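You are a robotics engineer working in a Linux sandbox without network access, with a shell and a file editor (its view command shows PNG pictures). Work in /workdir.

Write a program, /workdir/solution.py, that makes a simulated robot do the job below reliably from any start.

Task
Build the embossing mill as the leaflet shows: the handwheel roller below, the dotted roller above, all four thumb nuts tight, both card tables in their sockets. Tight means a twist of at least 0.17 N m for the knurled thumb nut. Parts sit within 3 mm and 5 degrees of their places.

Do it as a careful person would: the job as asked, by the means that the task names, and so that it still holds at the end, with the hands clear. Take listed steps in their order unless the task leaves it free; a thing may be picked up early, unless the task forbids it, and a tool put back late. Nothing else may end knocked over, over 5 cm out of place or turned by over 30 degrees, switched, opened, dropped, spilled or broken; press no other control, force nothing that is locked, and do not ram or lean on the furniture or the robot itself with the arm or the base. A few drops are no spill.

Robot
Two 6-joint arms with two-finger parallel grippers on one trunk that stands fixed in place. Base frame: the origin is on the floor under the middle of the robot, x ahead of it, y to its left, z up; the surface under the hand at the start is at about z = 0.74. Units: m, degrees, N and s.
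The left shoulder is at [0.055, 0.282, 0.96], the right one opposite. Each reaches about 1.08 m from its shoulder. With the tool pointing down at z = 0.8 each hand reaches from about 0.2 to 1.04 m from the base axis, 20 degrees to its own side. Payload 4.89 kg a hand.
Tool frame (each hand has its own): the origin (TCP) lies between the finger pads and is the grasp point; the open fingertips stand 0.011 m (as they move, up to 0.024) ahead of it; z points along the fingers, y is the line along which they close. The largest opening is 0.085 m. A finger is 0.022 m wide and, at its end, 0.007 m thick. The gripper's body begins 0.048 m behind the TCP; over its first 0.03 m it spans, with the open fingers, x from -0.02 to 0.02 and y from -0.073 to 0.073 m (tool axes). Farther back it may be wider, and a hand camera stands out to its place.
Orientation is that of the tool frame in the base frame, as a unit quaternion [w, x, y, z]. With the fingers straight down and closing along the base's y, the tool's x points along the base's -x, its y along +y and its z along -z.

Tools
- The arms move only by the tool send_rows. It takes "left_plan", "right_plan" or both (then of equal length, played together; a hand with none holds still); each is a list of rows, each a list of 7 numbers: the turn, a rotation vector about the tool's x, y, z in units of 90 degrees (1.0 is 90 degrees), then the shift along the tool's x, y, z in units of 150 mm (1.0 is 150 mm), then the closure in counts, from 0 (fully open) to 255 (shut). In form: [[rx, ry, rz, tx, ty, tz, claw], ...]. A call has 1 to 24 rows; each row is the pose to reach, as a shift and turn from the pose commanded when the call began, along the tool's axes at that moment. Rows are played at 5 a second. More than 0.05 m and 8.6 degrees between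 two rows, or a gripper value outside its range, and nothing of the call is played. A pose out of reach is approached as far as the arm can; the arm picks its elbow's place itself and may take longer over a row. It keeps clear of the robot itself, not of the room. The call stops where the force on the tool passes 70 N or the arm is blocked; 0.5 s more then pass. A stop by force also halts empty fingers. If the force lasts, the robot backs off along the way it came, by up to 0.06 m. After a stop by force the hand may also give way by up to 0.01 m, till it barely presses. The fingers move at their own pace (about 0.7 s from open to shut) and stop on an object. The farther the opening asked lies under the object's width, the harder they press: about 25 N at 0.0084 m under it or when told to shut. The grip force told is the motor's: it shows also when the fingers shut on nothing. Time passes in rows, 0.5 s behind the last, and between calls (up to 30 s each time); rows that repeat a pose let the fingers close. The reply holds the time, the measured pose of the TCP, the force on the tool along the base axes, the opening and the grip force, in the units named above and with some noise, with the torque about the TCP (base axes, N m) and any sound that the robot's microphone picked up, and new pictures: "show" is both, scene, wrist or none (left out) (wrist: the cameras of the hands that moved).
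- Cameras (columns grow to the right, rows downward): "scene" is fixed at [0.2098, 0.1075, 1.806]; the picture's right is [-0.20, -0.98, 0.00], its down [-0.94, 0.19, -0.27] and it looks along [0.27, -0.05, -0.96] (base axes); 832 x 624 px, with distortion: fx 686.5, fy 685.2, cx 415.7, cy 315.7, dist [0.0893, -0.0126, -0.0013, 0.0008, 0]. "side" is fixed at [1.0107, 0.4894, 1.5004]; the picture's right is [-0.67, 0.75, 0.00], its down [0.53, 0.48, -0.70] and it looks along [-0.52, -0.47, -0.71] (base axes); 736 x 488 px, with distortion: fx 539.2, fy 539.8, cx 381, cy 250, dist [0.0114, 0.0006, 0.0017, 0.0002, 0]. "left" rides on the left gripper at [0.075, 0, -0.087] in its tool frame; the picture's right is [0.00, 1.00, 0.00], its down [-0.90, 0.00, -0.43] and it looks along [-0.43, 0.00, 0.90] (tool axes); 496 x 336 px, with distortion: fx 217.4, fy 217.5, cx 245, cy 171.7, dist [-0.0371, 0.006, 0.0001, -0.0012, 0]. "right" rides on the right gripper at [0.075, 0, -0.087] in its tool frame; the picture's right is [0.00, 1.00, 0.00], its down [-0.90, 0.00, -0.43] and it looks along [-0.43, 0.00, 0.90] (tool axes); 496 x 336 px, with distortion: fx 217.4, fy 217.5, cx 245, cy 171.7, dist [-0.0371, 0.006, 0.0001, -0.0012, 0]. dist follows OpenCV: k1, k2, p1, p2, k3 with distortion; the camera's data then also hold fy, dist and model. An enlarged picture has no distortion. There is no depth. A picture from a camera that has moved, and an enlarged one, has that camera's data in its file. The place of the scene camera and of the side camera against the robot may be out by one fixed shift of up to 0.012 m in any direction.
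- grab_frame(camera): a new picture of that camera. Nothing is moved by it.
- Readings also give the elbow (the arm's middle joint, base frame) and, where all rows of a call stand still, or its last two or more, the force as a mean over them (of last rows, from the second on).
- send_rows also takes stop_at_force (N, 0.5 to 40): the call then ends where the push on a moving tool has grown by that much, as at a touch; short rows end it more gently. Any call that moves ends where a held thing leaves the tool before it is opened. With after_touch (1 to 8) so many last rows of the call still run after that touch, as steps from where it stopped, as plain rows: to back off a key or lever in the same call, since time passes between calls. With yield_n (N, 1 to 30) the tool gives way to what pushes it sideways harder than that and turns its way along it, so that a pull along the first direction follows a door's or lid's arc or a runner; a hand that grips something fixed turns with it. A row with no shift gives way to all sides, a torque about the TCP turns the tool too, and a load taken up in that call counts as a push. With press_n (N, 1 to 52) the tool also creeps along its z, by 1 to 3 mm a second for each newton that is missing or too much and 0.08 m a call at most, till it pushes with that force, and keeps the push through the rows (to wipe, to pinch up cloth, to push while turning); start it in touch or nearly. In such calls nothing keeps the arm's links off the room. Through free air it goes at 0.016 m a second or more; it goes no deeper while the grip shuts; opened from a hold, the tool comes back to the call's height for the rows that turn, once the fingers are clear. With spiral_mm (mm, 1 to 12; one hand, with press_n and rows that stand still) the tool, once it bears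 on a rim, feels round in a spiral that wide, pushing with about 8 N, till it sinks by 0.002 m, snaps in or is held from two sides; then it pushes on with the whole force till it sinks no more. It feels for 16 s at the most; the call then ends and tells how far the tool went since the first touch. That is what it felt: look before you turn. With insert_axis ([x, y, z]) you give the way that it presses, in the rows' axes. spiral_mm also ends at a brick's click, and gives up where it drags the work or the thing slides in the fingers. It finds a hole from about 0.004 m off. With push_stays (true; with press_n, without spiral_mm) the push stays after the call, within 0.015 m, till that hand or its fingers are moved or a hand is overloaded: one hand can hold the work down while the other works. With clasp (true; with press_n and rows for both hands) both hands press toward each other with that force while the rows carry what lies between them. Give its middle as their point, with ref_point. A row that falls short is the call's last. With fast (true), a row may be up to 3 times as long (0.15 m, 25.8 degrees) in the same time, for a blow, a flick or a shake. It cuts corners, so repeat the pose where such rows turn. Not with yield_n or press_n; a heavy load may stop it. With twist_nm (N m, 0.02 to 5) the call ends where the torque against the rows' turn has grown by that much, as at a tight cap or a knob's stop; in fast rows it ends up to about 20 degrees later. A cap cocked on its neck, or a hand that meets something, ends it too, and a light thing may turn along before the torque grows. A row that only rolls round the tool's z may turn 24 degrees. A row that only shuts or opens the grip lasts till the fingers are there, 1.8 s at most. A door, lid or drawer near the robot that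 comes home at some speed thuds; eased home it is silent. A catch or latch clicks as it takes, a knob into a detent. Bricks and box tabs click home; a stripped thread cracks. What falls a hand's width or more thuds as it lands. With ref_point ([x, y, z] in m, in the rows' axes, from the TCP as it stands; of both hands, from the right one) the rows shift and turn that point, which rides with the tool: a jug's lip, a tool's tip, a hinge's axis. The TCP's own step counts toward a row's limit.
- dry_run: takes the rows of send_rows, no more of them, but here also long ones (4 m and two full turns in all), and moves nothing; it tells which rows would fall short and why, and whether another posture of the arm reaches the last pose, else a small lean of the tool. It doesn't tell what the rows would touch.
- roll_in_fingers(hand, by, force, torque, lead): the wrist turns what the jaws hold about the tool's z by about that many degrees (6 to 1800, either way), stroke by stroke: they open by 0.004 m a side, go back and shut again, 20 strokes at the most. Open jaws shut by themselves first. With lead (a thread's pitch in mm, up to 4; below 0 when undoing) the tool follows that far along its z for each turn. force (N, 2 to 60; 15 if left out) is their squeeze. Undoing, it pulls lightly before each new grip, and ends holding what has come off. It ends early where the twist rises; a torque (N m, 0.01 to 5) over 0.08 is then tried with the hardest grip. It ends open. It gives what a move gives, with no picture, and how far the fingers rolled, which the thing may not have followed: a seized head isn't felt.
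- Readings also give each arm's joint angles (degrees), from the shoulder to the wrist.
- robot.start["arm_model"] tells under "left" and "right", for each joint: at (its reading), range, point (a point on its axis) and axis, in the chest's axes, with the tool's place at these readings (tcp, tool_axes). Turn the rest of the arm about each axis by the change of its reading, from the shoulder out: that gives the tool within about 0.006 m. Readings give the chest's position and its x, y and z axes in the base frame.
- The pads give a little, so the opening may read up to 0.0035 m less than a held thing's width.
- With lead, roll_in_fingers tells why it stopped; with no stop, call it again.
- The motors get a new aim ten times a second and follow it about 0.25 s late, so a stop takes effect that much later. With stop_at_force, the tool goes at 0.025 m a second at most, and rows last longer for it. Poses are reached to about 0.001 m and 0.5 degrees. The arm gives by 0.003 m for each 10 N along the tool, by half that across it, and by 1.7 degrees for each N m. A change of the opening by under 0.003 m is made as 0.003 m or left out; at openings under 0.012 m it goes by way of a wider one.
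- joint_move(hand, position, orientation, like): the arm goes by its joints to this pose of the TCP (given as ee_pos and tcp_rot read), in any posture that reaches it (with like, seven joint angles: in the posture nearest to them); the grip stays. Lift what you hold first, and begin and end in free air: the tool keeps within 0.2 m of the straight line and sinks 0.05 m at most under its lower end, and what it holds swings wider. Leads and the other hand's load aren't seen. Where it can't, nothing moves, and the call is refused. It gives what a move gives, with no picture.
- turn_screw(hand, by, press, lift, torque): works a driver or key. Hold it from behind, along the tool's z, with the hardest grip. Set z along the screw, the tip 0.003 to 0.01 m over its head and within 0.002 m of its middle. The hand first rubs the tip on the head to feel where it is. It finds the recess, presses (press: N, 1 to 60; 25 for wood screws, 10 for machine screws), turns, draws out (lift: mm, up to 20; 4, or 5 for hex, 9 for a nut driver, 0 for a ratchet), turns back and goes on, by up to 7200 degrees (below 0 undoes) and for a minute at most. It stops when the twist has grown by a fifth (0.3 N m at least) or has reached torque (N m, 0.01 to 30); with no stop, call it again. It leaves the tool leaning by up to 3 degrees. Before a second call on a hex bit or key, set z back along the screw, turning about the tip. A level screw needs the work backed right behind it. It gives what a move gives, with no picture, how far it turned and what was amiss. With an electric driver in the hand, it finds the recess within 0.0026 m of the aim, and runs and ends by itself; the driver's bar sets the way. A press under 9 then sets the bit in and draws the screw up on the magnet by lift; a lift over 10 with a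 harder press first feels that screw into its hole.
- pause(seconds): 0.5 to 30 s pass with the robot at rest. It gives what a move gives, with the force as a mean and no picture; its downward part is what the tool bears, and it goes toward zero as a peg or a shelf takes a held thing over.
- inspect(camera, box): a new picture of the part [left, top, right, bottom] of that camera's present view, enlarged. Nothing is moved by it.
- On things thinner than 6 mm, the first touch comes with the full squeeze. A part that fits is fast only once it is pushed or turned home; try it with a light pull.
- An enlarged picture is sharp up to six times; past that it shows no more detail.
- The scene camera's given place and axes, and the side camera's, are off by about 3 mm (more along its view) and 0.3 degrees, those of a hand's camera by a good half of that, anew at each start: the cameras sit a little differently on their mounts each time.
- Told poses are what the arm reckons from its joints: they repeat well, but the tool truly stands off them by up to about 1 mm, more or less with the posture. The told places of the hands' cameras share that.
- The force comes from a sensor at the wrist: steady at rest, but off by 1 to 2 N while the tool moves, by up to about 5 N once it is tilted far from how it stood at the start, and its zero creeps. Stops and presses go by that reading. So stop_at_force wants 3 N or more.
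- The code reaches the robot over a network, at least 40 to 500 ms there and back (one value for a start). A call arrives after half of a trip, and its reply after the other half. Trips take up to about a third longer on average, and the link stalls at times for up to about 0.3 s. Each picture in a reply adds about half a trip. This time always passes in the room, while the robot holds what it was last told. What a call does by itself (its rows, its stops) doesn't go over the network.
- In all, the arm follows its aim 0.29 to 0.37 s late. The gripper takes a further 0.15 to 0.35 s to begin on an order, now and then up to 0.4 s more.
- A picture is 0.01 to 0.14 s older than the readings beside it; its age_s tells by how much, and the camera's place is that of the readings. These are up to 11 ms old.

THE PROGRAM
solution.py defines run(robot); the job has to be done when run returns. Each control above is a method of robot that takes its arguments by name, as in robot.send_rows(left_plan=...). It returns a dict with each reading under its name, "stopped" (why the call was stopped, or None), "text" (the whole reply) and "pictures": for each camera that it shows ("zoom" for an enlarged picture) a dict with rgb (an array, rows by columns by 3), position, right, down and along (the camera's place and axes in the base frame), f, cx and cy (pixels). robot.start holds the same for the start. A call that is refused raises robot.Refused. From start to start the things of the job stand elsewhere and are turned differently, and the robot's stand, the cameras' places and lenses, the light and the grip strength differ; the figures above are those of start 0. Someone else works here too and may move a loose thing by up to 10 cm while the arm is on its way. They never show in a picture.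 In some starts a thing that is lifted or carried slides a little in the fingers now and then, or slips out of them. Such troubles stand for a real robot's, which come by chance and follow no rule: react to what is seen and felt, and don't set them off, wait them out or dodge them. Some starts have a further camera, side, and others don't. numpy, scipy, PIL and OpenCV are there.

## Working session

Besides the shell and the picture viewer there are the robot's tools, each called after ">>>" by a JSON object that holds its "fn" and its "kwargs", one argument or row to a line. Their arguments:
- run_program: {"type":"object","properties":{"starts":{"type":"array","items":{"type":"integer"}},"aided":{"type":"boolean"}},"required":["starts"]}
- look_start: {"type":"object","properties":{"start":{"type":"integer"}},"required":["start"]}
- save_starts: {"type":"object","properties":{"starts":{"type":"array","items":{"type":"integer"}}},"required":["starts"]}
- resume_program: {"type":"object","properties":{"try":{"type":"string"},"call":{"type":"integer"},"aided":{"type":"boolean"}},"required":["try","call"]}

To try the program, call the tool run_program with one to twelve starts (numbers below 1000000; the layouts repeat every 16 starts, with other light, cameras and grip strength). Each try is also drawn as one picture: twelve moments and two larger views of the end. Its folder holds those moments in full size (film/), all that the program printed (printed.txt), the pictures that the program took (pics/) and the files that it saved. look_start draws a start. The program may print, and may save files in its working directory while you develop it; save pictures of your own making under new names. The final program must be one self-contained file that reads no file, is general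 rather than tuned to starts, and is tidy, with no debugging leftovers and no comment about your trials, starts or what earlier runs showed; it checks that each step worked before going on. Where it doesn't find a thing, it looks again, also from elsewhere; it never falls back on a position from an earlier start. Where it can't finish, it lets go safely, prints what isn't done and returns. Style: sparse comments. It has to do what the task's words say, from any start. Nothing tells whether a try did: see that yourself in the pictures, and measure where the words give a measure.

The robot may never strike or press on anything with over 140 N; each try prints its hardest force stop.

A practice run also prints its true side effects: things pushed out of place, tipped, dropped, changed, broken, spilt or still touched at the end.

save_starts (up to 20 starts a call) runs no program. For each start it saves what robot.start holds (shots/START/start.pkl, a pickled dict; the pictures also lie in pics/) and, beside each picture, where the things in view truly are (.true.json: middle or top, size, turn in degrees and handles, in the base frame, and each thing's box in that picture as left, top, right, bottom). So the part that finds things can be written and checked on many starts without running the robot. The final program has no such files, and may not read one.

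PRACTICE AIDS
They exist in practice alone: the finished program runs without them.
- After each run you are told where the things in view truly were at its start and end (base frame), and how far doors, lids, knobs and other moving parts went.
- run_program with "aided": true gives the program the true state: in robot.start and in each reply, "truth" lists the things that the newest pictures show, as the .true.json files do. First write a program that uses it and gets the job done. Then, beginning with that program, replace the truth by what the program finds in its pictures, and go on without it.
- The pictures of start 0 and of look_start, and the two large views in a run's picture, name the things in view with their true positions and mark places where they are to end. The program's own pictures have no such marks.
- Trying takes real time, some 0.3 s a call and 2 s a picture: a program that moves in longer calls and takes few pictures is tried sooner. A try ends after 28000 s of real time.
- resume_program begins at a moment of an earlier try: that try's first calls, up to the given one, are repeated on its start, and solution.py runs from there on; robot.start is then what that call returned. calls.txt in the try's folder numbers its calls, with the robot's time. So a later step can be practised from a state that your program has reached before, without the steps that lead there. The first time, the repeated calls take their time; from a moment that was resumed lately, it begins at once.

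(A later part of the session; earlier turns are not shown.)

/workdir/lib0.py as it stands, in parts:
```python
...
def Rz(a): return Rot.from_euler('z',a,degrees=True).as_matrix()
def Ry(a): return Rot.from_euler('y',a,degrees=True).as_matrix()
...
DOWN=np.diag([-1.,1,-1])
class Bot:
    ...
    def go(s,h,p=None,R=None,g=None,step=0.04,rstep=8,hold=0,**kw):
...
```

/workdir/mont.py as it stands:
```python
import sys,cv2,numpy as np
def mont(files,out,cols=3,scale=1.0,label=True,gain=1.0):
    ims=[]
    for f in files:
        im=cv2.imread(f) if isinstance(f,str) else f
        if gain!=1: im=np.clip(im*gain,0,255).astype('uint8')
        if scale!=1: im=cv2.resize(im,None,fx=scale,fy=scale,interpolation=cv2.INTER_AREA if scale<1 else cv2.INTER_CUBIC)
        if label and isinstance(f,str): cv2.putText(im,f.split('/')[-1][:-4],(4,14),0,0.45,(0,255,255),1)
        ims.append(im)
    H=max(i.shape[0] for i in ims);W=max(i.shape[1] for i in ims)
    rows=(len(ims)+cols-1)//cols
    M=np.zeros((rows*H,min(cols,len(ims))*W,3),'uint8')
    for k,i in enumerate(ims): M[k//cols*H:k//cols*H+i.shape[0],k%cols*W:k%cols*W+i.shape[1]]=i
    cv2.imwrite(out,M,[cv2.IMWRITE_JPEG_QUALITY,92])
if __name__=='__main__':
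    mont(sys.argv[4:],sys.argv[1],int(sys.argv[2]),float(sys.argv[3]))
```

```bash
cd /workdir; python3 -c "
import json,pickle
for s in [0,16,1,17,54321,2,18,13,29,8,1000]:
    d=pickle.load(open(f'shots/{s}/start.pkl','rb'))
    T={}
    for c in d['pictures']:
        for t in json.load(open(f'shots/{s}/pics/000_{c}.true.json'))['things']:
            T[(t['name'],tuple(t['centre']))]=t
    b=[t for t in T.values() if t['name']=='mill base'][0]['centre']
    ab={'spacer block':'S','card table':'T'}
    print(s,b[:2],list(d['pictures']),d['pictures']['scene']['position'],d['left_ee_pos'],' '.join('%s(%d,%d,%d%s)'%(ab[t['name']],round(1000*(t['centre'][0]-b[0])),round(1000*(t['centre'][1]-b[1])),t['yaw'],' t%d'%t['tilt'] if t['tilt'] else '') for t in sorted(T.values(),key=lambda t:t['name']) if t['name'] in ab))
"
cat > ex2.py <<'EOF'
import pickle
CAMP=np.array([0.075,0,-0.087]); 
def proj(c,P):
    d=np.asarray(P)-c['position']; z=d@c['along']
    return np.stack([c['cx']+c['f']*(d@c['right'])/z,c['cy']+c['f']*(d@c['down'])/z],-1)
def look(b,h,P,yaw,pitch,dist,size,name,out):
    # pitch: angle of view line from vertical; yaw: direction of looking
    R=Rz(yaw)@DOWN@Ry(0)
    R=Rz(yaw)@Ry(-(pitch-12))@DOWN
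    v=Rz(yaw)@Ry(-pitch)@np.array([0,0,-1.])
    p=np.array(P)-v*dist-R@CAMP
    if np.linalg.norm(p-b.p[h])>0.08 or True:
        b.go(h,[b.p[h][0],b.p[h][1],max(b.p[h][2],0.9)])
        b.go(h,[p[0],p[1],max(p[2],0.9)],R)
    o=b.go(h,p,R,hold=2,show='wrist')
    c=o['pictures'][h]; u=proj(c,P); w=size/dist*c['f']/2
    box=[u[0]-w,u[1]-w*336/496,u[0]+w,u[1]+w*336/496]
    box=[int(max(0,box[0])),int(max(0,box[1])),int(min(496,box[2])),int(min(336,box[3]))]
    z=b.r.inspect(camera=h,box=box)['pictures']['zoom']
    out[name]=z; print(name,np.round(p,3),box)
def run(robot):
    b=Bot(robot); out={}
    b.go('right',[0.45,-0.45,1.05]); 
    B=np.array([0.582,0.04,0.765])
    look(b,'left',[0.593,0.213,0.762],26,0,0.17,0.11,'sp_top',out)
    look(b,'left',[0.593,0.213,0.762],-154+180,55,0.22,0.11,'sp_side',out)
    look(b,'left',[0.539,0.379,0.757],54,0,0.17,0.11,'cap_top',out)
    look(b,'left',[0.539,0.379,0.757],54,60,0.22,0.11,'cap_side',out)
    look(b,'left',[0.567,0.298,0.755],0,0,0.15,0.06,'nut_top',out)
    look(b,'left',[0.567,0.298,0.755],0,55,0.2,0.06,'nut_side',out)
    look(b,'left',[0.623,0.417,0.772],5,0,0.2,0.15,'tab_top',out)
    look(b,'left',[0.623,0.417,0.772],5,65,0.24,0.15,'tab_side',out)
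    look(b,'left',[0.623,0.417,0.772],-85,65,0.24,0.12,'tab_end',out)
    look(b,'left',[0.437,0.155,0.775],0,0,0.2,0.19,'dot_top',out)
    look(b,'left',[0.437,0.155,0.775],-90,55,0.26,0.15,'dot_end',out)
    look(b,'left',B,0,0,0.26,0.24,'base_top',out)
    look(b,'left',B+[0,0,0.02],0,50,0.3,0.22,'base_side',out)
    look(b,'left',B+[0,0,0.02],-90,60,0.32,0.2,'base_end',out)
    look(b,'left',B+[-0.028,0.068,0.068],-60,55,0.2,0.06,'stud',out)
    b.go('left',[0.5,0.4,1.05],DOWN)
    look(b,'right',[0.437,-0.091,0.775],0,0,0.2,0.22,'hw_top',out)
    look(b,'right',[0.437,-0.091,0.775],60,55,0.26,0.2,'hw_end',out)
    look(b,'right',[0.677,0.022,0.759],0,0,0.22,0.11,'lb_top',out)
    look(b,'right',[0.54,-0.353,0.756],-68,55,0.22,0.11,'lb_side',out)
    look(b,'right',[0.694,-0.207,0.751],0,0,0.16,0.06,'nut_tilt',out)
    b.go('right',b.p['right']+[0,0,0.1])
    pickle.dump(out,open('views.pkl','wb'))
EOF
cat lib0.py ex2.py > solution.py
```

```text
0 [0.582, 0.04] ['scene', 'right', 'left', 'side'] [0.2098 0.1075 1.806 ] [0.6239, 0.263, 1.0049] T(41,377,-85) T(54,-297,-93) S(11,173,-64) S(-195,0,85)
16 [0.582, 0.04] ['scene', 'right', 'left', 'side'] [0.2675 0.0131 1.8213] [0.6033, 0.1844, 1.0987] T(41,377,-85) T(54,-297,-93) S(11,173,-64) S(-195,0,85)
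1 [0.482, 0.04] ['scene', 'right', 'left', 'side'] [ 0.1113 -0.066   1.8508] [0.5568, 0.0625, 1.0332] T(75,343,-11) T(45,-336,36) S(-30,145,-90) S(-36,-123,-74)
17 [0.482, 0.04] ['scene', 'right', 'left', 'side'] [ 0.0975 -0.1898  1.7777] [0.5936, 0.111, 1.0652] T(75,343,-11) T(45,-336,36) S(-30,145,-90) S(-36,-123,-74)
54321 [0.482, 0.04] ['scene', 'right', 'left', 'side'] [ 0.1411 -0.08    1.8118] [0.6302, 0.0971, 1.0336] T(75,343,-11) T(45,-336,36) S(-30,145,-90) S(-36,-123,-74)
2 [0.582, 0.04] ['scene', 'right', 'left', 'side'] [0.0696 0.1143 1.7805] [0.6774, 0.2315, 1.0529] T(-80,319,12) T(-7,-359,96) S(-250,109,-3 t90) S(-23,126,-77)
18 [0.582, 0.04] ['scene', 'right', 'left', 'side'] [ 0.2945 -0.0597  1.8619] [0.5929, 0.1937, 1.0622] T(-80,319,12) T(-7,-359,96) S(-250,109,-3 t90) S(-23,126,-77)
13 [0.682, 0.04] ['scene', 'right', 'left', 'side'] [0.1089 0.1426 2.146 ] [0.521, 0.2065, 1.0523] T(88,389,-102 t16) T(-72,-423,-31 t65) S(-132,308,178) S(10,117,90)
29 [0.682, 0.04] ['scene', 'right', 'left', 'side'] [0.2165 0.0942 1.8155] [0.6584, 0.3698, 1.0262] T(88,389,-102 t16) T(-72,-423,-31 t65) S(-132,308,178) S(10,117,90)
8 [0.532, 0.04] ['scene', 'right', 'left', 'side'] [0.1049 0.1155 1.7979] [0.5344, 0.1692, 1.0308] T(-27,242,107) T(72,-322,104) S(-4,361,17) S(86,-149,-174)
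1000 [0.532, 0.04] ['scene', 'right', 'left', 'side'] [0.239  0.0706 1.8334] [0.5398, 0.1519, 1.0432] T(-27,242,107) T(72,-322,104) S(-4,361,17) S(86,-149,-174)
```

>>> {"fn": "run_program", "kwargs": {
  "starts": [0]
}}

```text
start 0: the program ran to its end; ended at 109 s after 83 calls; force stops 0; side effects: none; picture: runs/004_start0/film.png
truly, at the start (base frame, m): lower bearing block middle [0.677, 0.022, 0.759], turned 172.0 degrees; lower bearing block middle [0.54, -0.353, 0.756], turned 112.0 degrees; spacer block middle [0.593, 0.213, 0.762], turned -64.0 degrees; spacer block middle [0.387, 0.04, 0.762], turned 85.0 degrees; bearing cap middle [0.539, 0.379, 0.757], turned 54.0 degrees; bearing cap middle [0.453, -0.225, 0.757], turned 71.0 degrees; handwheel roller middle [0.437, -0.091, 0.775], turned -90.0 degrees; dotted roller middle [0.437, 0.155, 0.775], turned -90.0 degrees; card table middle [0.623, 0.417, 0.772], turned -85.0 degrees; card table middle [0.636, -0.257, 0.772], turned -93.0 degrees; knurled thumb nut middle [0.567, 0.298, 0.755], turned -166.0 degrees; knurled thumb nut middle [0.683, 0.276, 0.755], turned 77.0 degrees; knurled thumb nut middle [0.51, 0.192, 0.755], turned -136.0 degrees; knurled thumb nut middle [0.694, -0.207, 0.751], turned 165.0 degrees; mill base middle [0.582, 0.04, 0.796], turned -90.0 degrees; grey work board middle [0.522, 0.04, 0.759], turned -90.0 degrees
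truly, at the end (base frame, m): lower bearing block middle [0.677, 0.022, 0.759], turned 172.0 degrees; lower bearing block middle [0.54, -0.353, 0.756], turned 112.0 degrees; spacer block middle [0.593, 0.213, 0.762], turned -64.0 degrees; spacer block middle [0.387, 0.04, 0.762], turned 85.0 degrees; bearing cap middle [0.539, 0.379, 0.757], turned 54.0 degrees; bearing cap middle [0.453, -0.225, 0.757], turned 71.0 degrees; handwheel roller middle [0.437, -0.091, 0.775], turned -90.0 degrees; dotted roller middle [0.437, 0.155, 0.775], turned -90.0 degrees; card table middle [0.623, 0.417, 0.772], turned -85.0 degrees; card table middle [0.636, -0.257, 0.772], turned -93.0 degrees; knurled thumb nut middle [0.567, 0.298, 0.755], turned -166.0 degrees; knurled thumb nut middle [0.683, 0.276, 0.755], turned 77.0 degrees; knurled thumb nut middle [0.51, 0.192, 0.755], turned -136.0 degrees; knurled thumb nut middle [0.694, -0.207, 0.751], turned 165.0 degrees; embossing mill leaflet middle [0.851, 0.039, 0.873], turned -83.0 degrees; mill base middle [0.582, 0.04, 0.796], turned -90.0 degrees
sp_top [0.643 0.237 0.831] [175, 72, 315, 167]
sp_side [0.534 0.184 0.876] [190, 82, 299, 155]
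cap_top [0.571 0.424 0.826] [173, 72, 314, 167]
cap_side [0.495 0.318 0.865] [190, 82, 298, 156]
nut_top [0.622 0.298 0.804] [201, 90, 288, 149]
nut_side [0.517 0.298 0.857] [212, 97, 277, 141]
tab_top [0.678 0.422 0.871] [164, 64, 327, 175]
tab_side [0.52  0.408 0.881] [177, 73, 313, 165]
tab_end [0.614 0.52  0.881] [191, 80, 300, 154]
dot_top [0.492 0.155 0.874] [142, 49, 349, 189]
dot_end [0.437 0.254 0.912] [182, 75, 307, 160]
base_top [0.637 0.04  0.924] [145, 51, 345, 187]
base_side [0.465 0.04  0.955] [166, 65, 325, 173]
base_end [0.582 0.202 0.943] [177, 72, 313, 164]
stud [0.529 0.151 0.935] [212, 96, 277, 140]
hw_top [ 0.492 -0.091  0.874] [126, 39, 366, 201]
hw_end [ 0.388 -0.177  0.912] [161, 64, 329, 177]
lb_top [0.732 0.022 0.878] [192, 83, 301, 157]
lb_side [ 0.515 -0.292  0.87 ] [192, 81, 300, 155]
nut_tilt [ 0.749 -0.207  0.81 ] [207, 92, 288, 148]
```

```bash
cd /workdir; ls runs/004_start0; python3 -c "
import pickle,cv2
from mont import mont
V=pickle.load(open('runs/004_start0/views.pkl','rb'))
ims=[]
for k,v in V.items():
    im=v['rgb'][...,::-1].copy(); cv2.putText(im,k,(4,14),0,0.5,(0,255,255),1); ims.append(im)
mont(ims[:12],'tmp/a.jpg',3); mont(ims[12:],'tmp/b.jpg',3)
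"
```

```text
calls.txt
film
film.png
pics
printed.txt
solution.py
views.pkl
```

View /workdir/tmp/a.jpg

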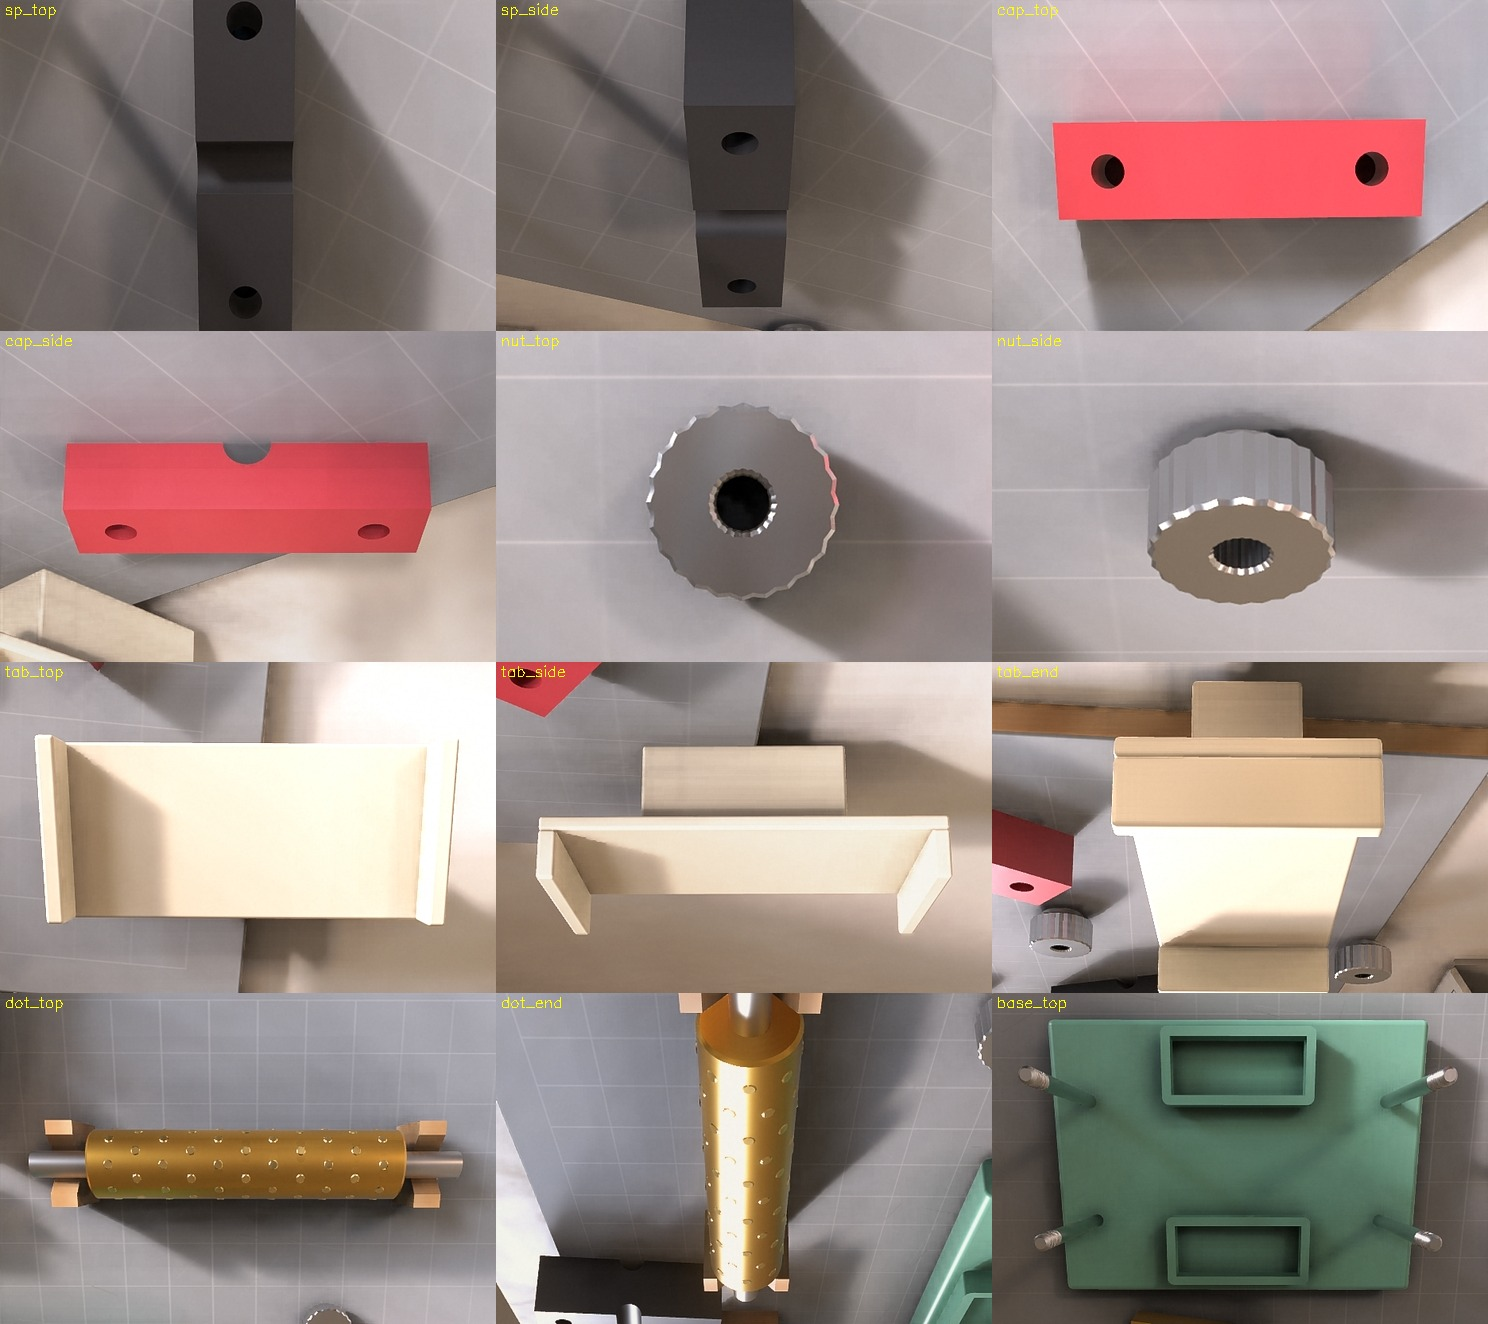

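View /workdir/tmp/b.jpg

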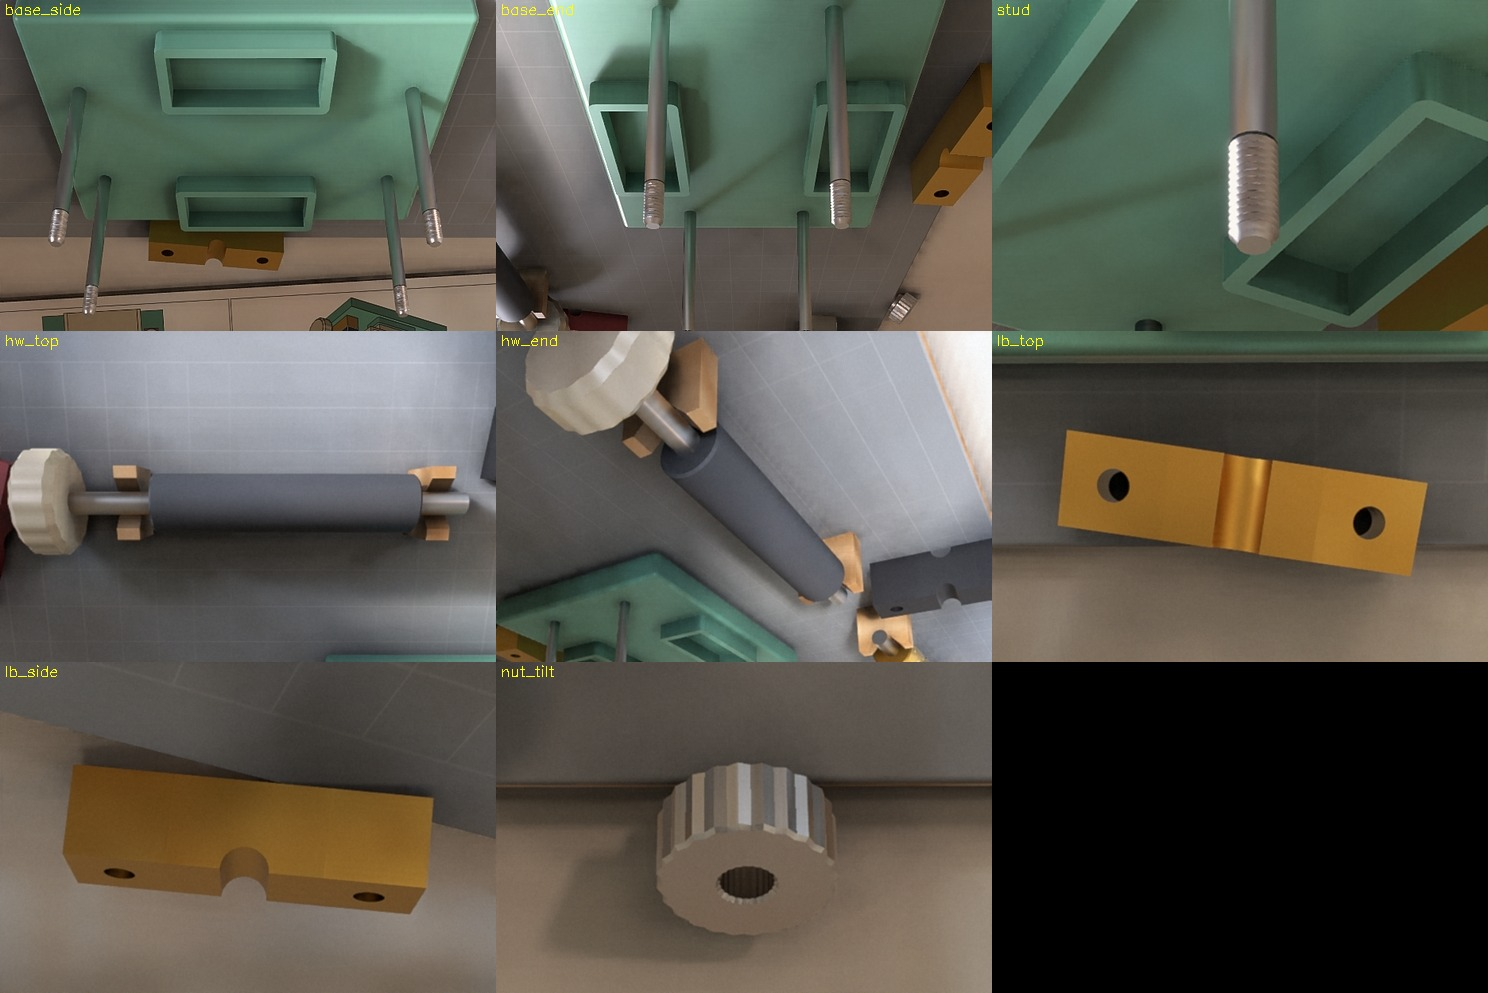

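```bash
cd /workdir
cat > tmp/meas.py <<'EOF'
import pickle,numpy as np
V=pickle.load(open('runs/004_start0/views.pkl','rb'))
def ray(n,u,v):
    c=V[n]; d=c['along']+c['right']*(u-c['cx'])/c['f']+c['down']*(v-c['cy'])/c['f']; return c['position'],d/np.linalg.norm(d)
def pl(n,u,v,z):
    o,d=ray(n,u,v); return o+d*(z-o[2])/d[2]
def tri(*obs):
    A=np.zeros((3,3));b=np.zeros(3)
    for n,u,v in obs:
        o,d=ray(n,u,v);M=np.eye(3)-np.outer(d,d);A+=M;b+=M@o
    return np.linalg.solve(A,b)
np.set_printoptions(precision=1,suppress=True)
B=np.array([.582,.04,.749])
f=lambda p:(p-B)*1000
X=992;Y=993
print('stud tip near,+y',f(tri(('base_top',1451-X,1075-Y),('base_side',435,243),('base_end',653-496,224))))
print('stud tip far,+y',f(tri(('base_top',1436-X,1243-Y),('base_side',403,312),('base_end',842-496,224))))
print('stud tip near,-y',f(tri(('base_top',1025-X,1074-Y),('base_side',57,243))))
print('stud root near -y',f(tri(('base_top',1090-X,1101-Y),('base_side',79,92))))
print('stud root near +y',f(tri(('base_top',1387-X,1101-Y),('base_side',413,92))))
print('plate corner',f(tri(('base_top',1426-X,1020-Y),('base_side',478,16))))
print('socket inner',f(tri(('base_top',1307-X,1036-Y),('base_side',326,57))),f(tri(('base_top',1172-X,1095-Y),('base_side',172,107))))
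print('socket outer',f(tri(('base_top',1316-X,1026-Y),('base_side',337,48))),f(tri(('base_top',1163-X,1104-Y),('base_side',162,113))))
print('far socket inner',f(tri(('base_top',1301-X,1225-Y),('base_side',305,197))),f(tri(('base_top',1177-X,1276-Y),('base_side',186,226))))
EOF
python3 tmp/meas.py; python3 -c "
import pickle,cv2,numpy as np
V=pickle.load(open('runs/004_start0/views.pkl','rb'))
for k,v in V.items(): print(k,v['rgb'].shape,v['f'],end='; ')
"; ls -la --time-style=full-iso runs/004_start0 | head; which gcc g++ cc; pip list 2>/dev/null | head -50
```

```text
stud tip near,+y [-27.6  68.9  94.1]
stud tip far,+y [28.3 69.  93.7]
stud tip near,-y [-27.9 -70.6  94.3]
stud root near -y [-27.8 -71.2  18.1]
stud root near +y [-27.9  69.1  17.8]
plate corner [-63.4  85.3  16.2]
socket inner [-54.1  29.3  27.3] [-29.3 -31.2  28. ]
socket outer [-58.1  33.1  27.3] [-25.5 -35.7  27.5]
far socket inner [29.4 28.4 28.3] [ 54.5 -31.8  27.8]
sp_top (331, 496, 3) 747.1; sp_side (331, 496, 3) 974.1; cap_top (331, 496, 3) 747.1; cap_side (331, 496, 3) 960.4; nut_top (331, 496, 3) 1207.3; nut_side (331, 496, 3) 1618.4; tab_top (331, 496, 3) 638.0; tab_side (331, 496, 3) 771.7; tab_end (331, 496, 3) 960.4; dot_top (331, 496, 3) 503.9; dot_end (331, 496, 3) 835.6; base_top (331, 496, 3) 519.2; base_side (331, 496, 3) 655.9; base_end (331, 496, 3) 771.7; stud (331, 496, 3) 1621.6; hw_top (331, 496, 3) 433.8; hw_end (331, 496, 3) 626.8; lb_top (331, 496, 3) 960.4; lb_side (331, 496, 3) 960.4; nut_tilt (331, 496, 3) 1271.1; total 10972
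drwxr-xr-x 4 agent agent    4096 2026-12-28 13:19:15.610392305 +0000 .
drwxr-xr-x 4 agent agent    4096 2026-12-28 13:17:42.382388898 +0000 ..
-rw-r--r-- 1 agent agent    1612 1970-01-01 00:00:00.000000000 +0000 calls.txt
drwxr-xr-x 2 agent agent    4096 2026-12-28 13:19:15.602392305 +0000 film
-rw-r--r-- 1 agent agent 1343453 1970-01-01 00:00:00.000000000 +0000 film.png
drwxr-xr-x 2 agent agent    4096 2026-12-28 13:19:08.850824224 +0000 pics
-rw-r--r-- 1 agent agent     973 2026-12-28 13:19:08.854392058 +0000 printed.txt
-rw-r--r-- 1 agent agent    4148 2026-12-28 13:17:42.387465878 +0000 solution.py
-rw-r--r-- 1 agent agent 9858125 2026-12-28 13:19:09.650392087 +0000 views.pkl
which: no gcc in (/usr/local/sbin:/usr/local/bin:/usr/sbin:/usr/bin:/sbin:/bin)
which: no g++ in (/usr/local/sbin:/usr/local/bin:/usr/sbin:/usr/bin:/sbin:/bin)
which: no cc in (/usr/local/sbin:/usr/local/bin:/usr/sbin:/usr/bin:/sbin:/bin)
```

```bash
mkdir -p /workdir/src; cd /workdir; cat > src/a_geom.py <<'EOF'
"""Builds the embossing mill: finds each part by its edges, sets it in place and checks it."""
import itertools

import cv2
import numpy as np
from scipy import ndimage
from scipy.spatial.transform import Rotation

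MM = 1e-3
EX, EY, EZ = np.eye(3)
HANDS = ("left", "right")
RNG = np.random.default_rng(0)


# ---------------------------------------------------------------- poses (4 x 4, metres)

def unit(v):
    v = np.asarray(v, float)
    return v / np.maximum(np.linalg.norm(v, axis=-1, keepdims=True), 1e-12)


def turn(axis, degrees):
    return Rotation.from_rotvec(unit(axis) * np.radians(degrees)).as_matrix()


def pose(p=(0, 0, 0), rot=None):
    out = np.eye(4)
    out[:3, 3] = p
    if rot is not None:
        out[:3, :3] = rot
    return out


def inv(t):
    return pose(-t[:3, :3].T @ t[:3, 3], t[:3, :3].T)


def apply(t, points):
    return np.asarray(points) @ t[:3, :3].T + t[:3, 3]


def shifted(t, by):
    return pose(t[:3, 3] + by, t[:3, :3])


def nudged(t, delta):
    """The pose shifted by delta[:3] and turned about its own origin by the vector delta[3:]."""
    return pose(t[:3, 3] + delta[:3], Rotation.from_rotvec(delta[3:]).as_matrix() @ t[:3, :3])


def rotvec(a, b):
    return Rotation.from_matrix(b[:3, :3] @ a[:3, :3].T).as_rotvec()


def angle(a, b):
    return np.degrees(np.linalg.norm(rotvec(a, b)))


def gap(a, b):
    return np.linalg.norm(a[:3, 3] - b[:3, 3])


def between(u, v):
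    return np.degrees(np.arccos(np.clip(unit(u) @ unit(v), -1, 1)))


def swing(u, v):
    """The smallest turn that takes direction u to direction v."""
    axis = np.cross(u, v)
    if np.linalg.norm(axis) < 1e-9:
        axis = np.cross(u, EX if abs(u[0]) < 0.9 else EY)
    return turn(axis, between(u, v))


def heading(v):
    return np.degrees(np.arctan2(v[1], v[0]))


# ---------------------------------------------------------------- shapes (given in mm)

class Shape:
    """Boxes and rods that fill a part, and the edges that a camera sees on it."""

    def __init__(self):
        self.boxes, self.rods, self.rounds = [], [], []
        self.points, self.tangents = np.zeros((0, 3)), np.zeros((0, 3))
        self.weights = np.zeros(0)

    def add(self, points, tangents, weight):
        self.points = np.vstack([self.points, points * MM])
        self.tangents = np.vstack([self.tangents, np.broadcast_to(tangents, points.shape)])
        self.weights = np.r_[self.weights, np.full(len(points), weight)]

    def line(self, a, b, step=3.0, weight=1.0):
        a, b = np.array(a, float), np.array(b, float)
        n = max(1, int(np.linalg.norm(b - a) / step))
        self.add(a + np.outer((np.arange(n) + 0.5) / n, b - a), unit(b - a), weight)

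    def arc(self, centre, u, v, radius, degrees=360, n=16, weight=1.0):
        a = np.radians(degrees) * (np.arange(n)[:, None] + 0.5) / n
        self.add(centre + radius * (np.cos(a) * u + np.sin(a) * v), np.cos(a) * v - np.sin(a) * u, weight)

    def frame(self, lo, hi, z, inset=0.0, step=3.0, weight=1.0):
        for x in (lo[0], hi[0]):
            self.line((x, lo[1] + inset, z), (x, hi[1] - inset, z), step, weight)
        for y in (lo[1], hi[1]):
            self.line((lo[0] + inset, y, z), (hi[0] - inset, y, z), step, weight)

    def box(self, lo, hi, edges=True, step=3.0):
        lo, hi = np.minimum(lo, hi).astype(float), np.maximum(lo, hi).astype(float)
        self.boxes.append(((lo + hi) / 2 * MM, (hi - lo) / 2 * MM))
        if edges:
            self.frame(lo, hi, lo[2], step=step)
            self.frame(lo, hi, hi[2], step=step)
            for x, y in itertools.product((lo[0], hi[0]), (lo[1], hi[1])):
                self.line((x, y, lo[2]), (x, y, hi[2]), step)

    def rod(self, centre, axis, half, radius, step=3.0, weight=1.0):
        centre = np.array(centre, float)
        self.rods.append((centre * MM, axis, half * MM, radius * MM))
        n = max(2, int(2 * half / step))
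        along = np.outer((np.arange(n) + 0.5) / n * 2 * half - half, np.eye(3)[axis])
        if weight:
            self.rounds.append(((centre + along) * MM, np.eye(3)[axis], radius * MM, weight))

    def outline(self, eye):
        """Edge points, tangents and weights, with the silhouettes of the rods as seen from eye."""
        points, tangents, weights = [self.points], [self.tangents], [self.weights]
        for spine, axis, radius, weight in self.rounds:
            out = eye - spine[0]
            out -= axis * (out @ axis)
            c = min(radius / max(np.linalg.norm(out), 1e-6), 1.0)
            for side in (-1, 1):
                points.append(spine + radius * (c * unit(out) + side * np.sqrt(1 - c * c) * np.cross(axis, unit(out))))
                tangents.append(np.broadcast_to(axis, spine.shape))
                weights.append(np.full(len(spine), weight))
        return np.vstack(points), np.vstack(tangents), np.concatenate(weights)

    def hides(self, eye, points, grow):
        """Which points lie behind or inside this shape (grown by so much), seen from eye."""
        ray = points - eye
        ray = np.where(np.abs(ray) < 1e-9, 1e-9, ray)
        hidden = np.zeros(len(points), bool)
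        for centre, half in self.boxes:
            a, b = (centre - half - grow - eye) / ray, (centre + half + grow - eye) / ray
            near, far = np.minimum(a, b).max(1), np.maximum(a, b).min(1)
            hidden |= (near < far) & (near < 1) & (far > 0)
        for centre, axis, half, radius in self.rods:
            across = [k for k in range(3) if k != axis]
            o, d = (eye - centre)[across], ray[:, across]
            dd, od = (d * d).sum(1), d @ o
            root = np.sqrt(np.maximum(od * od - dd * (o @ o - (radius + grow) ** 2), 0))
            a, b = [(centre[axis] + s * (half + grow) - eye[axis]) / ray[:, axis] for s in (-1, 1)]
            near = np.maximum((-od - root) / dd, np.minimum(a, b))
            far = np.minimum((-od + root) / dd, np.maximum(a, b))
            hidden |= (near < far) & (near < 1) & (far > 0)
        return hidden

    def distance(self, points):
        """Signed distance of points from the shape."""
        best = np.full(len(points), np.inf)
        offsets = [np.abs(points - centre) - half for centre, half in self.boxes]
        for centre, axis, half, radius in self.rods:
            d = points - centre
            offsets.append(np.c_[np.abs(d[:, axis]) - half, np.linalg.norm(np.delete(d, axis, 1), axis=1) - radius])
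        for q in offsets:
            best = np.minimum(best, np.linalg.norm(np.maximum(q, 0), axis=1) + np.minimum(q.max(1), 0))
        return best

    def skin(self, step=4 * MM):
        """Points spread over the surface."""
        def spread(half):
            return np.linspace(-half, half, int(np.ceil(2 * half / step)) + 1)

        out = []
        for centre, half in self.boxes:
            grid = np.stack(np.meshgrid(*[spread(h) for h in half]), -1).reshape(-1, 3)
            out.append(centre + grid[(np.abs(grid) > half - 1e-9).any(1)])
        for centre, axis, half, radius in self.rods:
            a = np.linspace(0, 2 * np.pi, 4 * int(np.ceil(1.6 * radius / step)), endpoint=False)
            ring = np.insert(radius * np.c_[np.cos(a), np.sin(a)], axis, 0, 1)
            out += [centre + ring + s * np.eye(3)[axis] for s in spread(half)]
        return np.vstack(out)
EOF
cat > src/c_fit.py <<'EOF'


# ---------------------------------------------------------------- fitting shapes to pictures

class View:
    """An undistorted picture with its camera's pose, and what stands in front of the parts."""

    def __init__(self, picture, mount=np.eye(4)):
        u, _, vt = np.linalg.svd(np.array([picture[k] for k in ("right", "down", "along")], float).T)
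        self.told = pose(picture["position"], u @ vt)
        self.pose = self.told @ mount
        self.f, self.centre = float(picture["f"]), np.array([picture["cx"], picture["cy"]], float)
        self.rgb = np.asarray(picture["rgb"])
        self.size = np.array(self.rgb.shape[1::-1])
        self.log = cv2.GaussianBlur(np.log(self.rgb.astype(np.float32) + 25), (0, 0), 0.7)
        self.covers = []

    @property
    def eye(self):
        return self.pose[:3, 3]

    def project(self, points):
        c = apply(inv(self.pose), points)
        return self.centre + self.f * c[..., :2] / np.maximum(c[..., 2:], 1e-3)

    def holds(self, pixels, margin=2):
        return ((pixels > margin) & (pixels < self.size - 1 - margin)).all(-1)

    def sample(self, image, pixels):
        flat = pixels.reshape(len(pixels), -1, 2).astype(np.float32)
        out = cv2.remap(image, flat, None, cv2.INTER_LINEAR, borderMode=cv2.BORDER_REPLICATE)
        return out.reshape(pixels.shape[:-1] + image.shape[2:])


class Edges:
    """The edges of a posed shape that one view shows, and the contrast across each of them."""

    def __init__(self, view, shape, at, reach, covers=()):
        eye = apply(inv(at), view.eye)
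        points, tangents, weights = shape.outline(eye)
        keep = ~shape.hides(eye, points, -0.25 * MM)
        points, tangents, weights = apply(at, points[keep]), tangents[keep] @ at[:3, :3].T, weights[keep]
        self.total = weights.sum()
        pixels = view.project(points)
        along = view.project(points + tangents * 0.1 * MM) - pixels
        depth = (points - view.eye) @ view.pose[:3, 2]
        length = np.linalg.norm(along, axis=1) * depth / (view.f * 0.1 * MM)
        keep = view.holds(pixels) & (depth > 0.02) & (length > 0.25)
        for other, where, grow in list(covers) + view.covers:
            back = inv(where)
            keep &= ~other.hides(apply(back, view.eye), apply(back, points), grow)
        self.points, self.pixels, depth = points[keep], pixels[keep], depth[keep]
        self.weights = weights[keep] * np.minimum(length[keep], 1)
        self.count = len(self.points)
        if not self.count:
            return
        along = unit(along[keep])
        self.normals = np.c_[-along[:, 1], along[:, 0]]
        self.scale = view.f / np.median(depth)
        slope = ((self.pixels - view.centre) * self.normals).sum(1) / view.f
        self.pull = (np.c_[self.normals, -slope] * (view.f / depth)[:, None]) @ view.pose[:3, :3].T
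        self.jacobian = np.c_[self.pull, np.cross(self.points - at[:3, 3], self.pull)]
        self.reach = int(np.clip(reach * self.scale, 4, 120))
        across = np.arange(-self.reach - 1, self.reach + 2)
        taps = np.linspace(-1, 1, 5) * np.clip(0.8 * MM * self.scale, 1.5, 4)
        grid = (self.pixels[:, None, None] + across[None, :, None, None] * self.normals[:, None, None]
                + taps[None, None, :, None] * along[:, None, None])
        strip = view.sample(view.log, grid).mean(2)
        self.step = np.linalg.norm(strip[:, 2:] - strip[:, :-2], axis=2)
        beside = ndimage.grey_opening(self.step, size=(1, 9), mode="nearest")
        sharp = np.maximum(self.step - beside - 0.008, 0)
        self.peaks = (self.step >= ndimage.maximum_filter1d(self.step, 3, axis=1)) * sharp / (sharp + 0.05)
        self.peaks[:, [0, -1]] = 0

    def response(self, slack):
        """For each edge point and offset in pixels, how well a contrast within slack supports it."""
        width = max(slack * self.scale, 0.9)
        offsets = np.arange(-int(2 * width) - 1, int(2 * width) + 2)
        log = ndimage.grey_dilation(np.log(self.peaks + 1e-4), structure=-0.5 * (offsets[None] / width) ** 2,
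                                    mode="constant", cval=-9)
        return np.exp(log)

    def matches(self, slack):
        """The offset in pixels of the likeliest contrast near each point, and its strength."""
        width = max(slack * self.scale, 1.0)
        value = self.peaks * np.exp(-0.5 * (np.arange(-self.reach, self.reach + 1) / width) ** 2)
        k = np.clip(value.argmax(1), 1, 2 * self.reach - 1)
        rows = np.arange(self.count)
        a, b, c = (self.step[rows, k + d] for d in (-1, 0, 1))
        return k - self.reach + np.clip(0.5 * (a - c) / np.minimum(a - 2 * b + c, -1e-6), -0.5, 0.5), value[rows, k]


def seen_edges(views, shape, at, reach, covers):
    return [e for e in (Edges(v, shape, at, reach, covers) for v in views) if e.count > 3]


def freedom(shift, degrees):
    """Columns that span the motions a fit may make, each as long as the motion that is expected."""
    basis = np.diag(np.r_[np.broadcast_to(shift, 3) * MM, np.radians(np.broadcast_to(degrees, 3))])
    return basis[:, basis.any(0)]


def search(views, shape, at, basis, covers=(), rounds=(1.0, 0.45, 0.2), tries=700):
    """Random search for the pose whose edges meet the most contrast."""
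    for spread in rounds:
        span = spread * np.linalg.norm((np.abs(basis[:3]) + shape.size * np.abs(basis[3:])), axis=1).max()
        edges = seen_edges(views, shape, at, 2.5 * span, covers)
        if not edges:
            break
        mean, root = np.zeros(basis.shape[1]), spread * np.eye(basis.shape[1])
        for slack in (0.25, 0.18, 0.12, 0.08):
            draws = mean + np.vstack([np.zeros(len(mean)), RNG.standard_normal((tries, len(mean))) @ root.T])
            scores = 0
            for e in edges:
                table = (e.response(slack * span) * e.weights[:, None]).astype(np.float32)
                index = np.clip(np.rint(draws @ (e.jacobian @ basis).T).astype(int) + e.reach, 0, 2 * e.reach)
                scores = scores + table.ravel()[index + np.arange(e.count) * table.shape[1]].sum(1)
            best = draws[np.argsort(-scores)[:tries // 25]]
            mean = best[:3].mean(0)
            root = np.linalg.cholesky((best - mean).T @ (best - mean) / len(best) + (0.04 * spread) ** 2 * np.eye(len(mean)))
        at = nudged(at, basis @ best[0])
    return at


def polish(views, shape, at, basis, covers=(), slacks=(0.8, 0.6, 0.4, 0.3, 0.2, 0.2)):
    """Least squares on the nearest contrasts."""
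    moved = np.zeros(basis.shape[1])
    for slack in slacks:
        normal, pull = np.eye(len(moved)), -moved
        for e in seen_edges(views, shape, at, 3 * slack * MM, covers):
            offset, strength = e.matches(slack * MM)
            jacobian, weight = e.jacobian @ basis, strength * e.weights
            normal += jacobian.T @ (jacobian * weight[:, None])
            pull = pull + jacobian.T @ (offset * weight)
        step = np.linalg.solve(normal, pull)
        moved += step
        at = nudged(at, basis @ step)
    return at


def support(views, shape, at, covers=(), slack=0.3):
    """Mean contrast on the visible edges, and which share of the edges is in view."""
    edges = [Edges(v, shape, at, 3 * slack * MM, covers) for v in views]
    seen = sum(e.weights.sum() for e in edges)
    found = sum(e.matches(slack * MM)[1] @ e.weights for e in edges if e.count)
    return found / max(seen, 1.0), seen / max(sum(e.total for e in edges), 1.0)
EOF
cat > tmp/models0.py <<'EOF'
def block_shape(height,grooves,hole=3.5,groove=5.2,pitch=28):
    s=Shape(); h=height/2
    s.box((-39,-10,-h),(39,10,h),edges=False)
    for side in (-1,1):
        z=side*h; g=groove if side in grooves else 0
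        for e in (-1,1):
            s.line((39*e,-10,z),(39*e,10,z),2)
            s.arc((pitch*e,0,z),EX,EY,hole)
            s.line((39*e,10*side,-h),(39*e,10*side,h))
            s.line((g*side,10*e,z),(39*side,10*e,z)); s.line((-g*side,10*e,z),(-39*side,10*e,z))
            if g:
                s.line((g*e,-10,z),(g*e,10,z)); s.arc((0,10*e,z),EX,-side*EZ,g,180,8)
    s.size=40*MM
    return s
def base_shape(t=18,ix=12.5,iy=30.5,cx=42,w=4,top=28,sx=28,sy=70,bx=64,by=88):
    s=Shape()
    s.box((-bx,-by,0),(bx,by,t),edges=False); s.frame((-bx,-by),(bx,by),t-.4,3,5); s.frame((-bx,-by),(bx,by),0.4,3,5)
    for e in (-1,1):
        c=cx*e
        s.frame((c-ix,-iy),(c+ix,iy),top,1); s.frame((c-ix-w,-iy-w),(c+ix+w,iy+w),top-.2,3)
        for k in (-1,1):
            s.box((c+k*ix,-iy-w,t),(c+k*(ix+w),iy+w,top),edges=False); s.box((c-ix,k*iy,t),(c+ix,k*(iy+w),top),edges=False)
            s.rod((sx*e,sy*k,48),2,30,2.9); s.rod((sx*e,sy*k,86),2,7.5,3.0,2); s.arc((sx*e,sy*k,94),EX,EY,2.1,n=8)
    s.size=90*MM
    return s
def table_shape(fx=12,fy=30,fz=29,pz=33,wy=52,L=56,W=25,H=47):
    s=Shape()
    s.box((-fx,-fy,0),(fx,fy,fz)); s.box((-W,-L,fz),(W,L,pz))
    for e in(-1,1): s.box((-W,wy*e,pz),(W,L*e,H))
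    s.size=56*MM
    return s
def roller_shape(wheel,half=59,r=13,j=5,e=82,w0=-98,w1=-114,wr=23):
    s=Shape()
    s.rod((0,0,0),1,half,r)
    for k in(-1,1): s.arc((0,k*(half-.4),0),EX,EZ,r-.4,n=28)
    s.rod((0,(half+e)/2,0),1,(e-half)/2,j); s.arc((0,e,0),EX,EZ,j-.3)
    if wheel:
        s.rod((0,(-half+w0)/2,0),1,(-w0-half)/2,j); s.rod((0,(w0+w1)/2,0),1,(w0-w1)/2-1.5,wr-.4)
        for y in(w0,w1): s.arc((0,y,0),EX,EZ,wr-2,n=36)
    else:
        s.rod((0,-(half+e)/2,0),1,(e-half)/2,j); s.arc((0,-e,0),EX,EZ,j-.3)
    s.size=90*MM
    return s
def nut_shape(r=10.75,top=6.5,bot=-3.5,hole=3.0,col=7):
    s=Shape()
    s.rod((0,0,(top+bot)/2),2,(top-bot)/2,r,1.5); s.rod((0,0,(bot-6.5)/2),2,(bot+6.5)/2,col,1.5)
    s.arc((0,0,top-.2),EX,EY,r,n=40); s.arc((0,0,bot+.2),EX,EY,r,n=40); s.arc((0,0,-6.5),EX,EY,col,n=24)
    s.arc((0,0,top-.1),EX,EY,hole,n=20);s.arc((0,0,-6.4),EX,EY,hole,n=20)
    s.size=11*MM
    return s
def draw(view,items,k=2):
    im=cv2.resize(view.rgb[...,::-1],None,fx=k,fy=k,interpolation=cv2.INTER_CUBIC)
    for it in items:
        shape,at=it[:2]
        e=Edges(view,shape,at,1*MM,it[2] if len(it)>2 else ())
        if not e.count: continue
        st=e.matches(0.3*MM)[1]
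        for p,s in zip(e.pixels,st):
            cv2.circle(im,(int(round((p[0]+.5)*k-.5)),int(round((p[1]+.5)*k-.5))),1,(0,255,0) if s>0.3 else (255,0,255),-1)
    return im
EOF
cat > tmp/t1.py <<'EOF'
exec(open('src/a_geom.py').read()+open('src/c_fit.py').read()+open('tmp/models0.py').read())
import pickle,time,inspect as I
from mont import mont
np.set_printoptions(precision=2,suppress=True)
V={k:View(v) for k,v in pickle.load(open('runs/004_start0/views.pkl','rb')).items()}
jobs=[('cap',lambda **k:block_shape(16,(-1,),**k),block_shape,pose((.539,.379,.757),turn(EZ,54+90)),['cap_top','cap_side']),
('base',base_shape,base_shape,pose((.582,.04,.749)),['base_top','base_side','base_end']),
('table',table_shape,table_shape,pose((.623,.417,.749),turn(EZ,5)),['tab_top','tab_side','tab_end']),
('dot',lambda **k:roller_shape(False,**k),roller_shape,pose((.437,.155,.775)),['dot_top','dot_end']),
('hw',lambda **k:roller_shape(True,**k),roller_shape,pose((.437,-.075,.775)),['hw_top','hw_end']),
('nut',nut_shape,nut_shape,pose((.567,.298,.7555)),['nut_top','nut_side']),
('nutt',nut_shape,nut_shape,pose((.694,-.207,.751),turn(EY,51)),['nut_tilt'])]
ims=[]
for name,mk,fn,at,vs in jobs:
    s=mk(); t=time.time(); ps=[]
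    for v in vs:
        a=search([V[v]],s,at,freedom(1.5,1)); a=polish([V[v]],s,a,freedom(2,1.5)); ps.append(a)
        print(name,v,(a[:3,3]-at[:3,3])*1000,np.degrees(rotvec(at,a)),np.round(support([V[v]],s,a),2))
        ims.append(draw(V[v],[(s,a)],1))
    print('  time',round(time.time()-t,2))
    for k,p in I.signature(fn).parameters.items():
        if p.default is I._empty: continue
        ds=np.arange(-1.5,1.51,0.1); sc=[np.mean([support([V[v]],mk(**{k:p.default+d}),a,slack=.15)[0] for v,a in zip(vs,ps)]) for d in ds]
        if max(sc)-min(sc)>0.004: print('    ',k,p.default,'->',round(p.default+ds[np.argmax(sc)],2),end='')
    print()
mont(ims,'tmp/a.jpg',4)
EOF
PYTHONPATH=. python3 tmp/t1.py
```

```text
Traceback (most recent call last):
  File "/workdir/tmp/t1.py", line 1, in <module>
    exec(open('src/a_geom.py').read()+open('src/c_fit.py').read()+open('tmp/models0.py').read())
    ~~~~^^^^^^^^^^^^^^^^^^^^^^^^^^^^^^^^^^^^^^^^^^^^^^^^^^^^^^^^^^^^^^^^^^^^^^^^^^^^^^^^^^^^^^^^
  File "<string>", line 4, in <module>
ModuleNotFoundError: No module named 'cv2'
```

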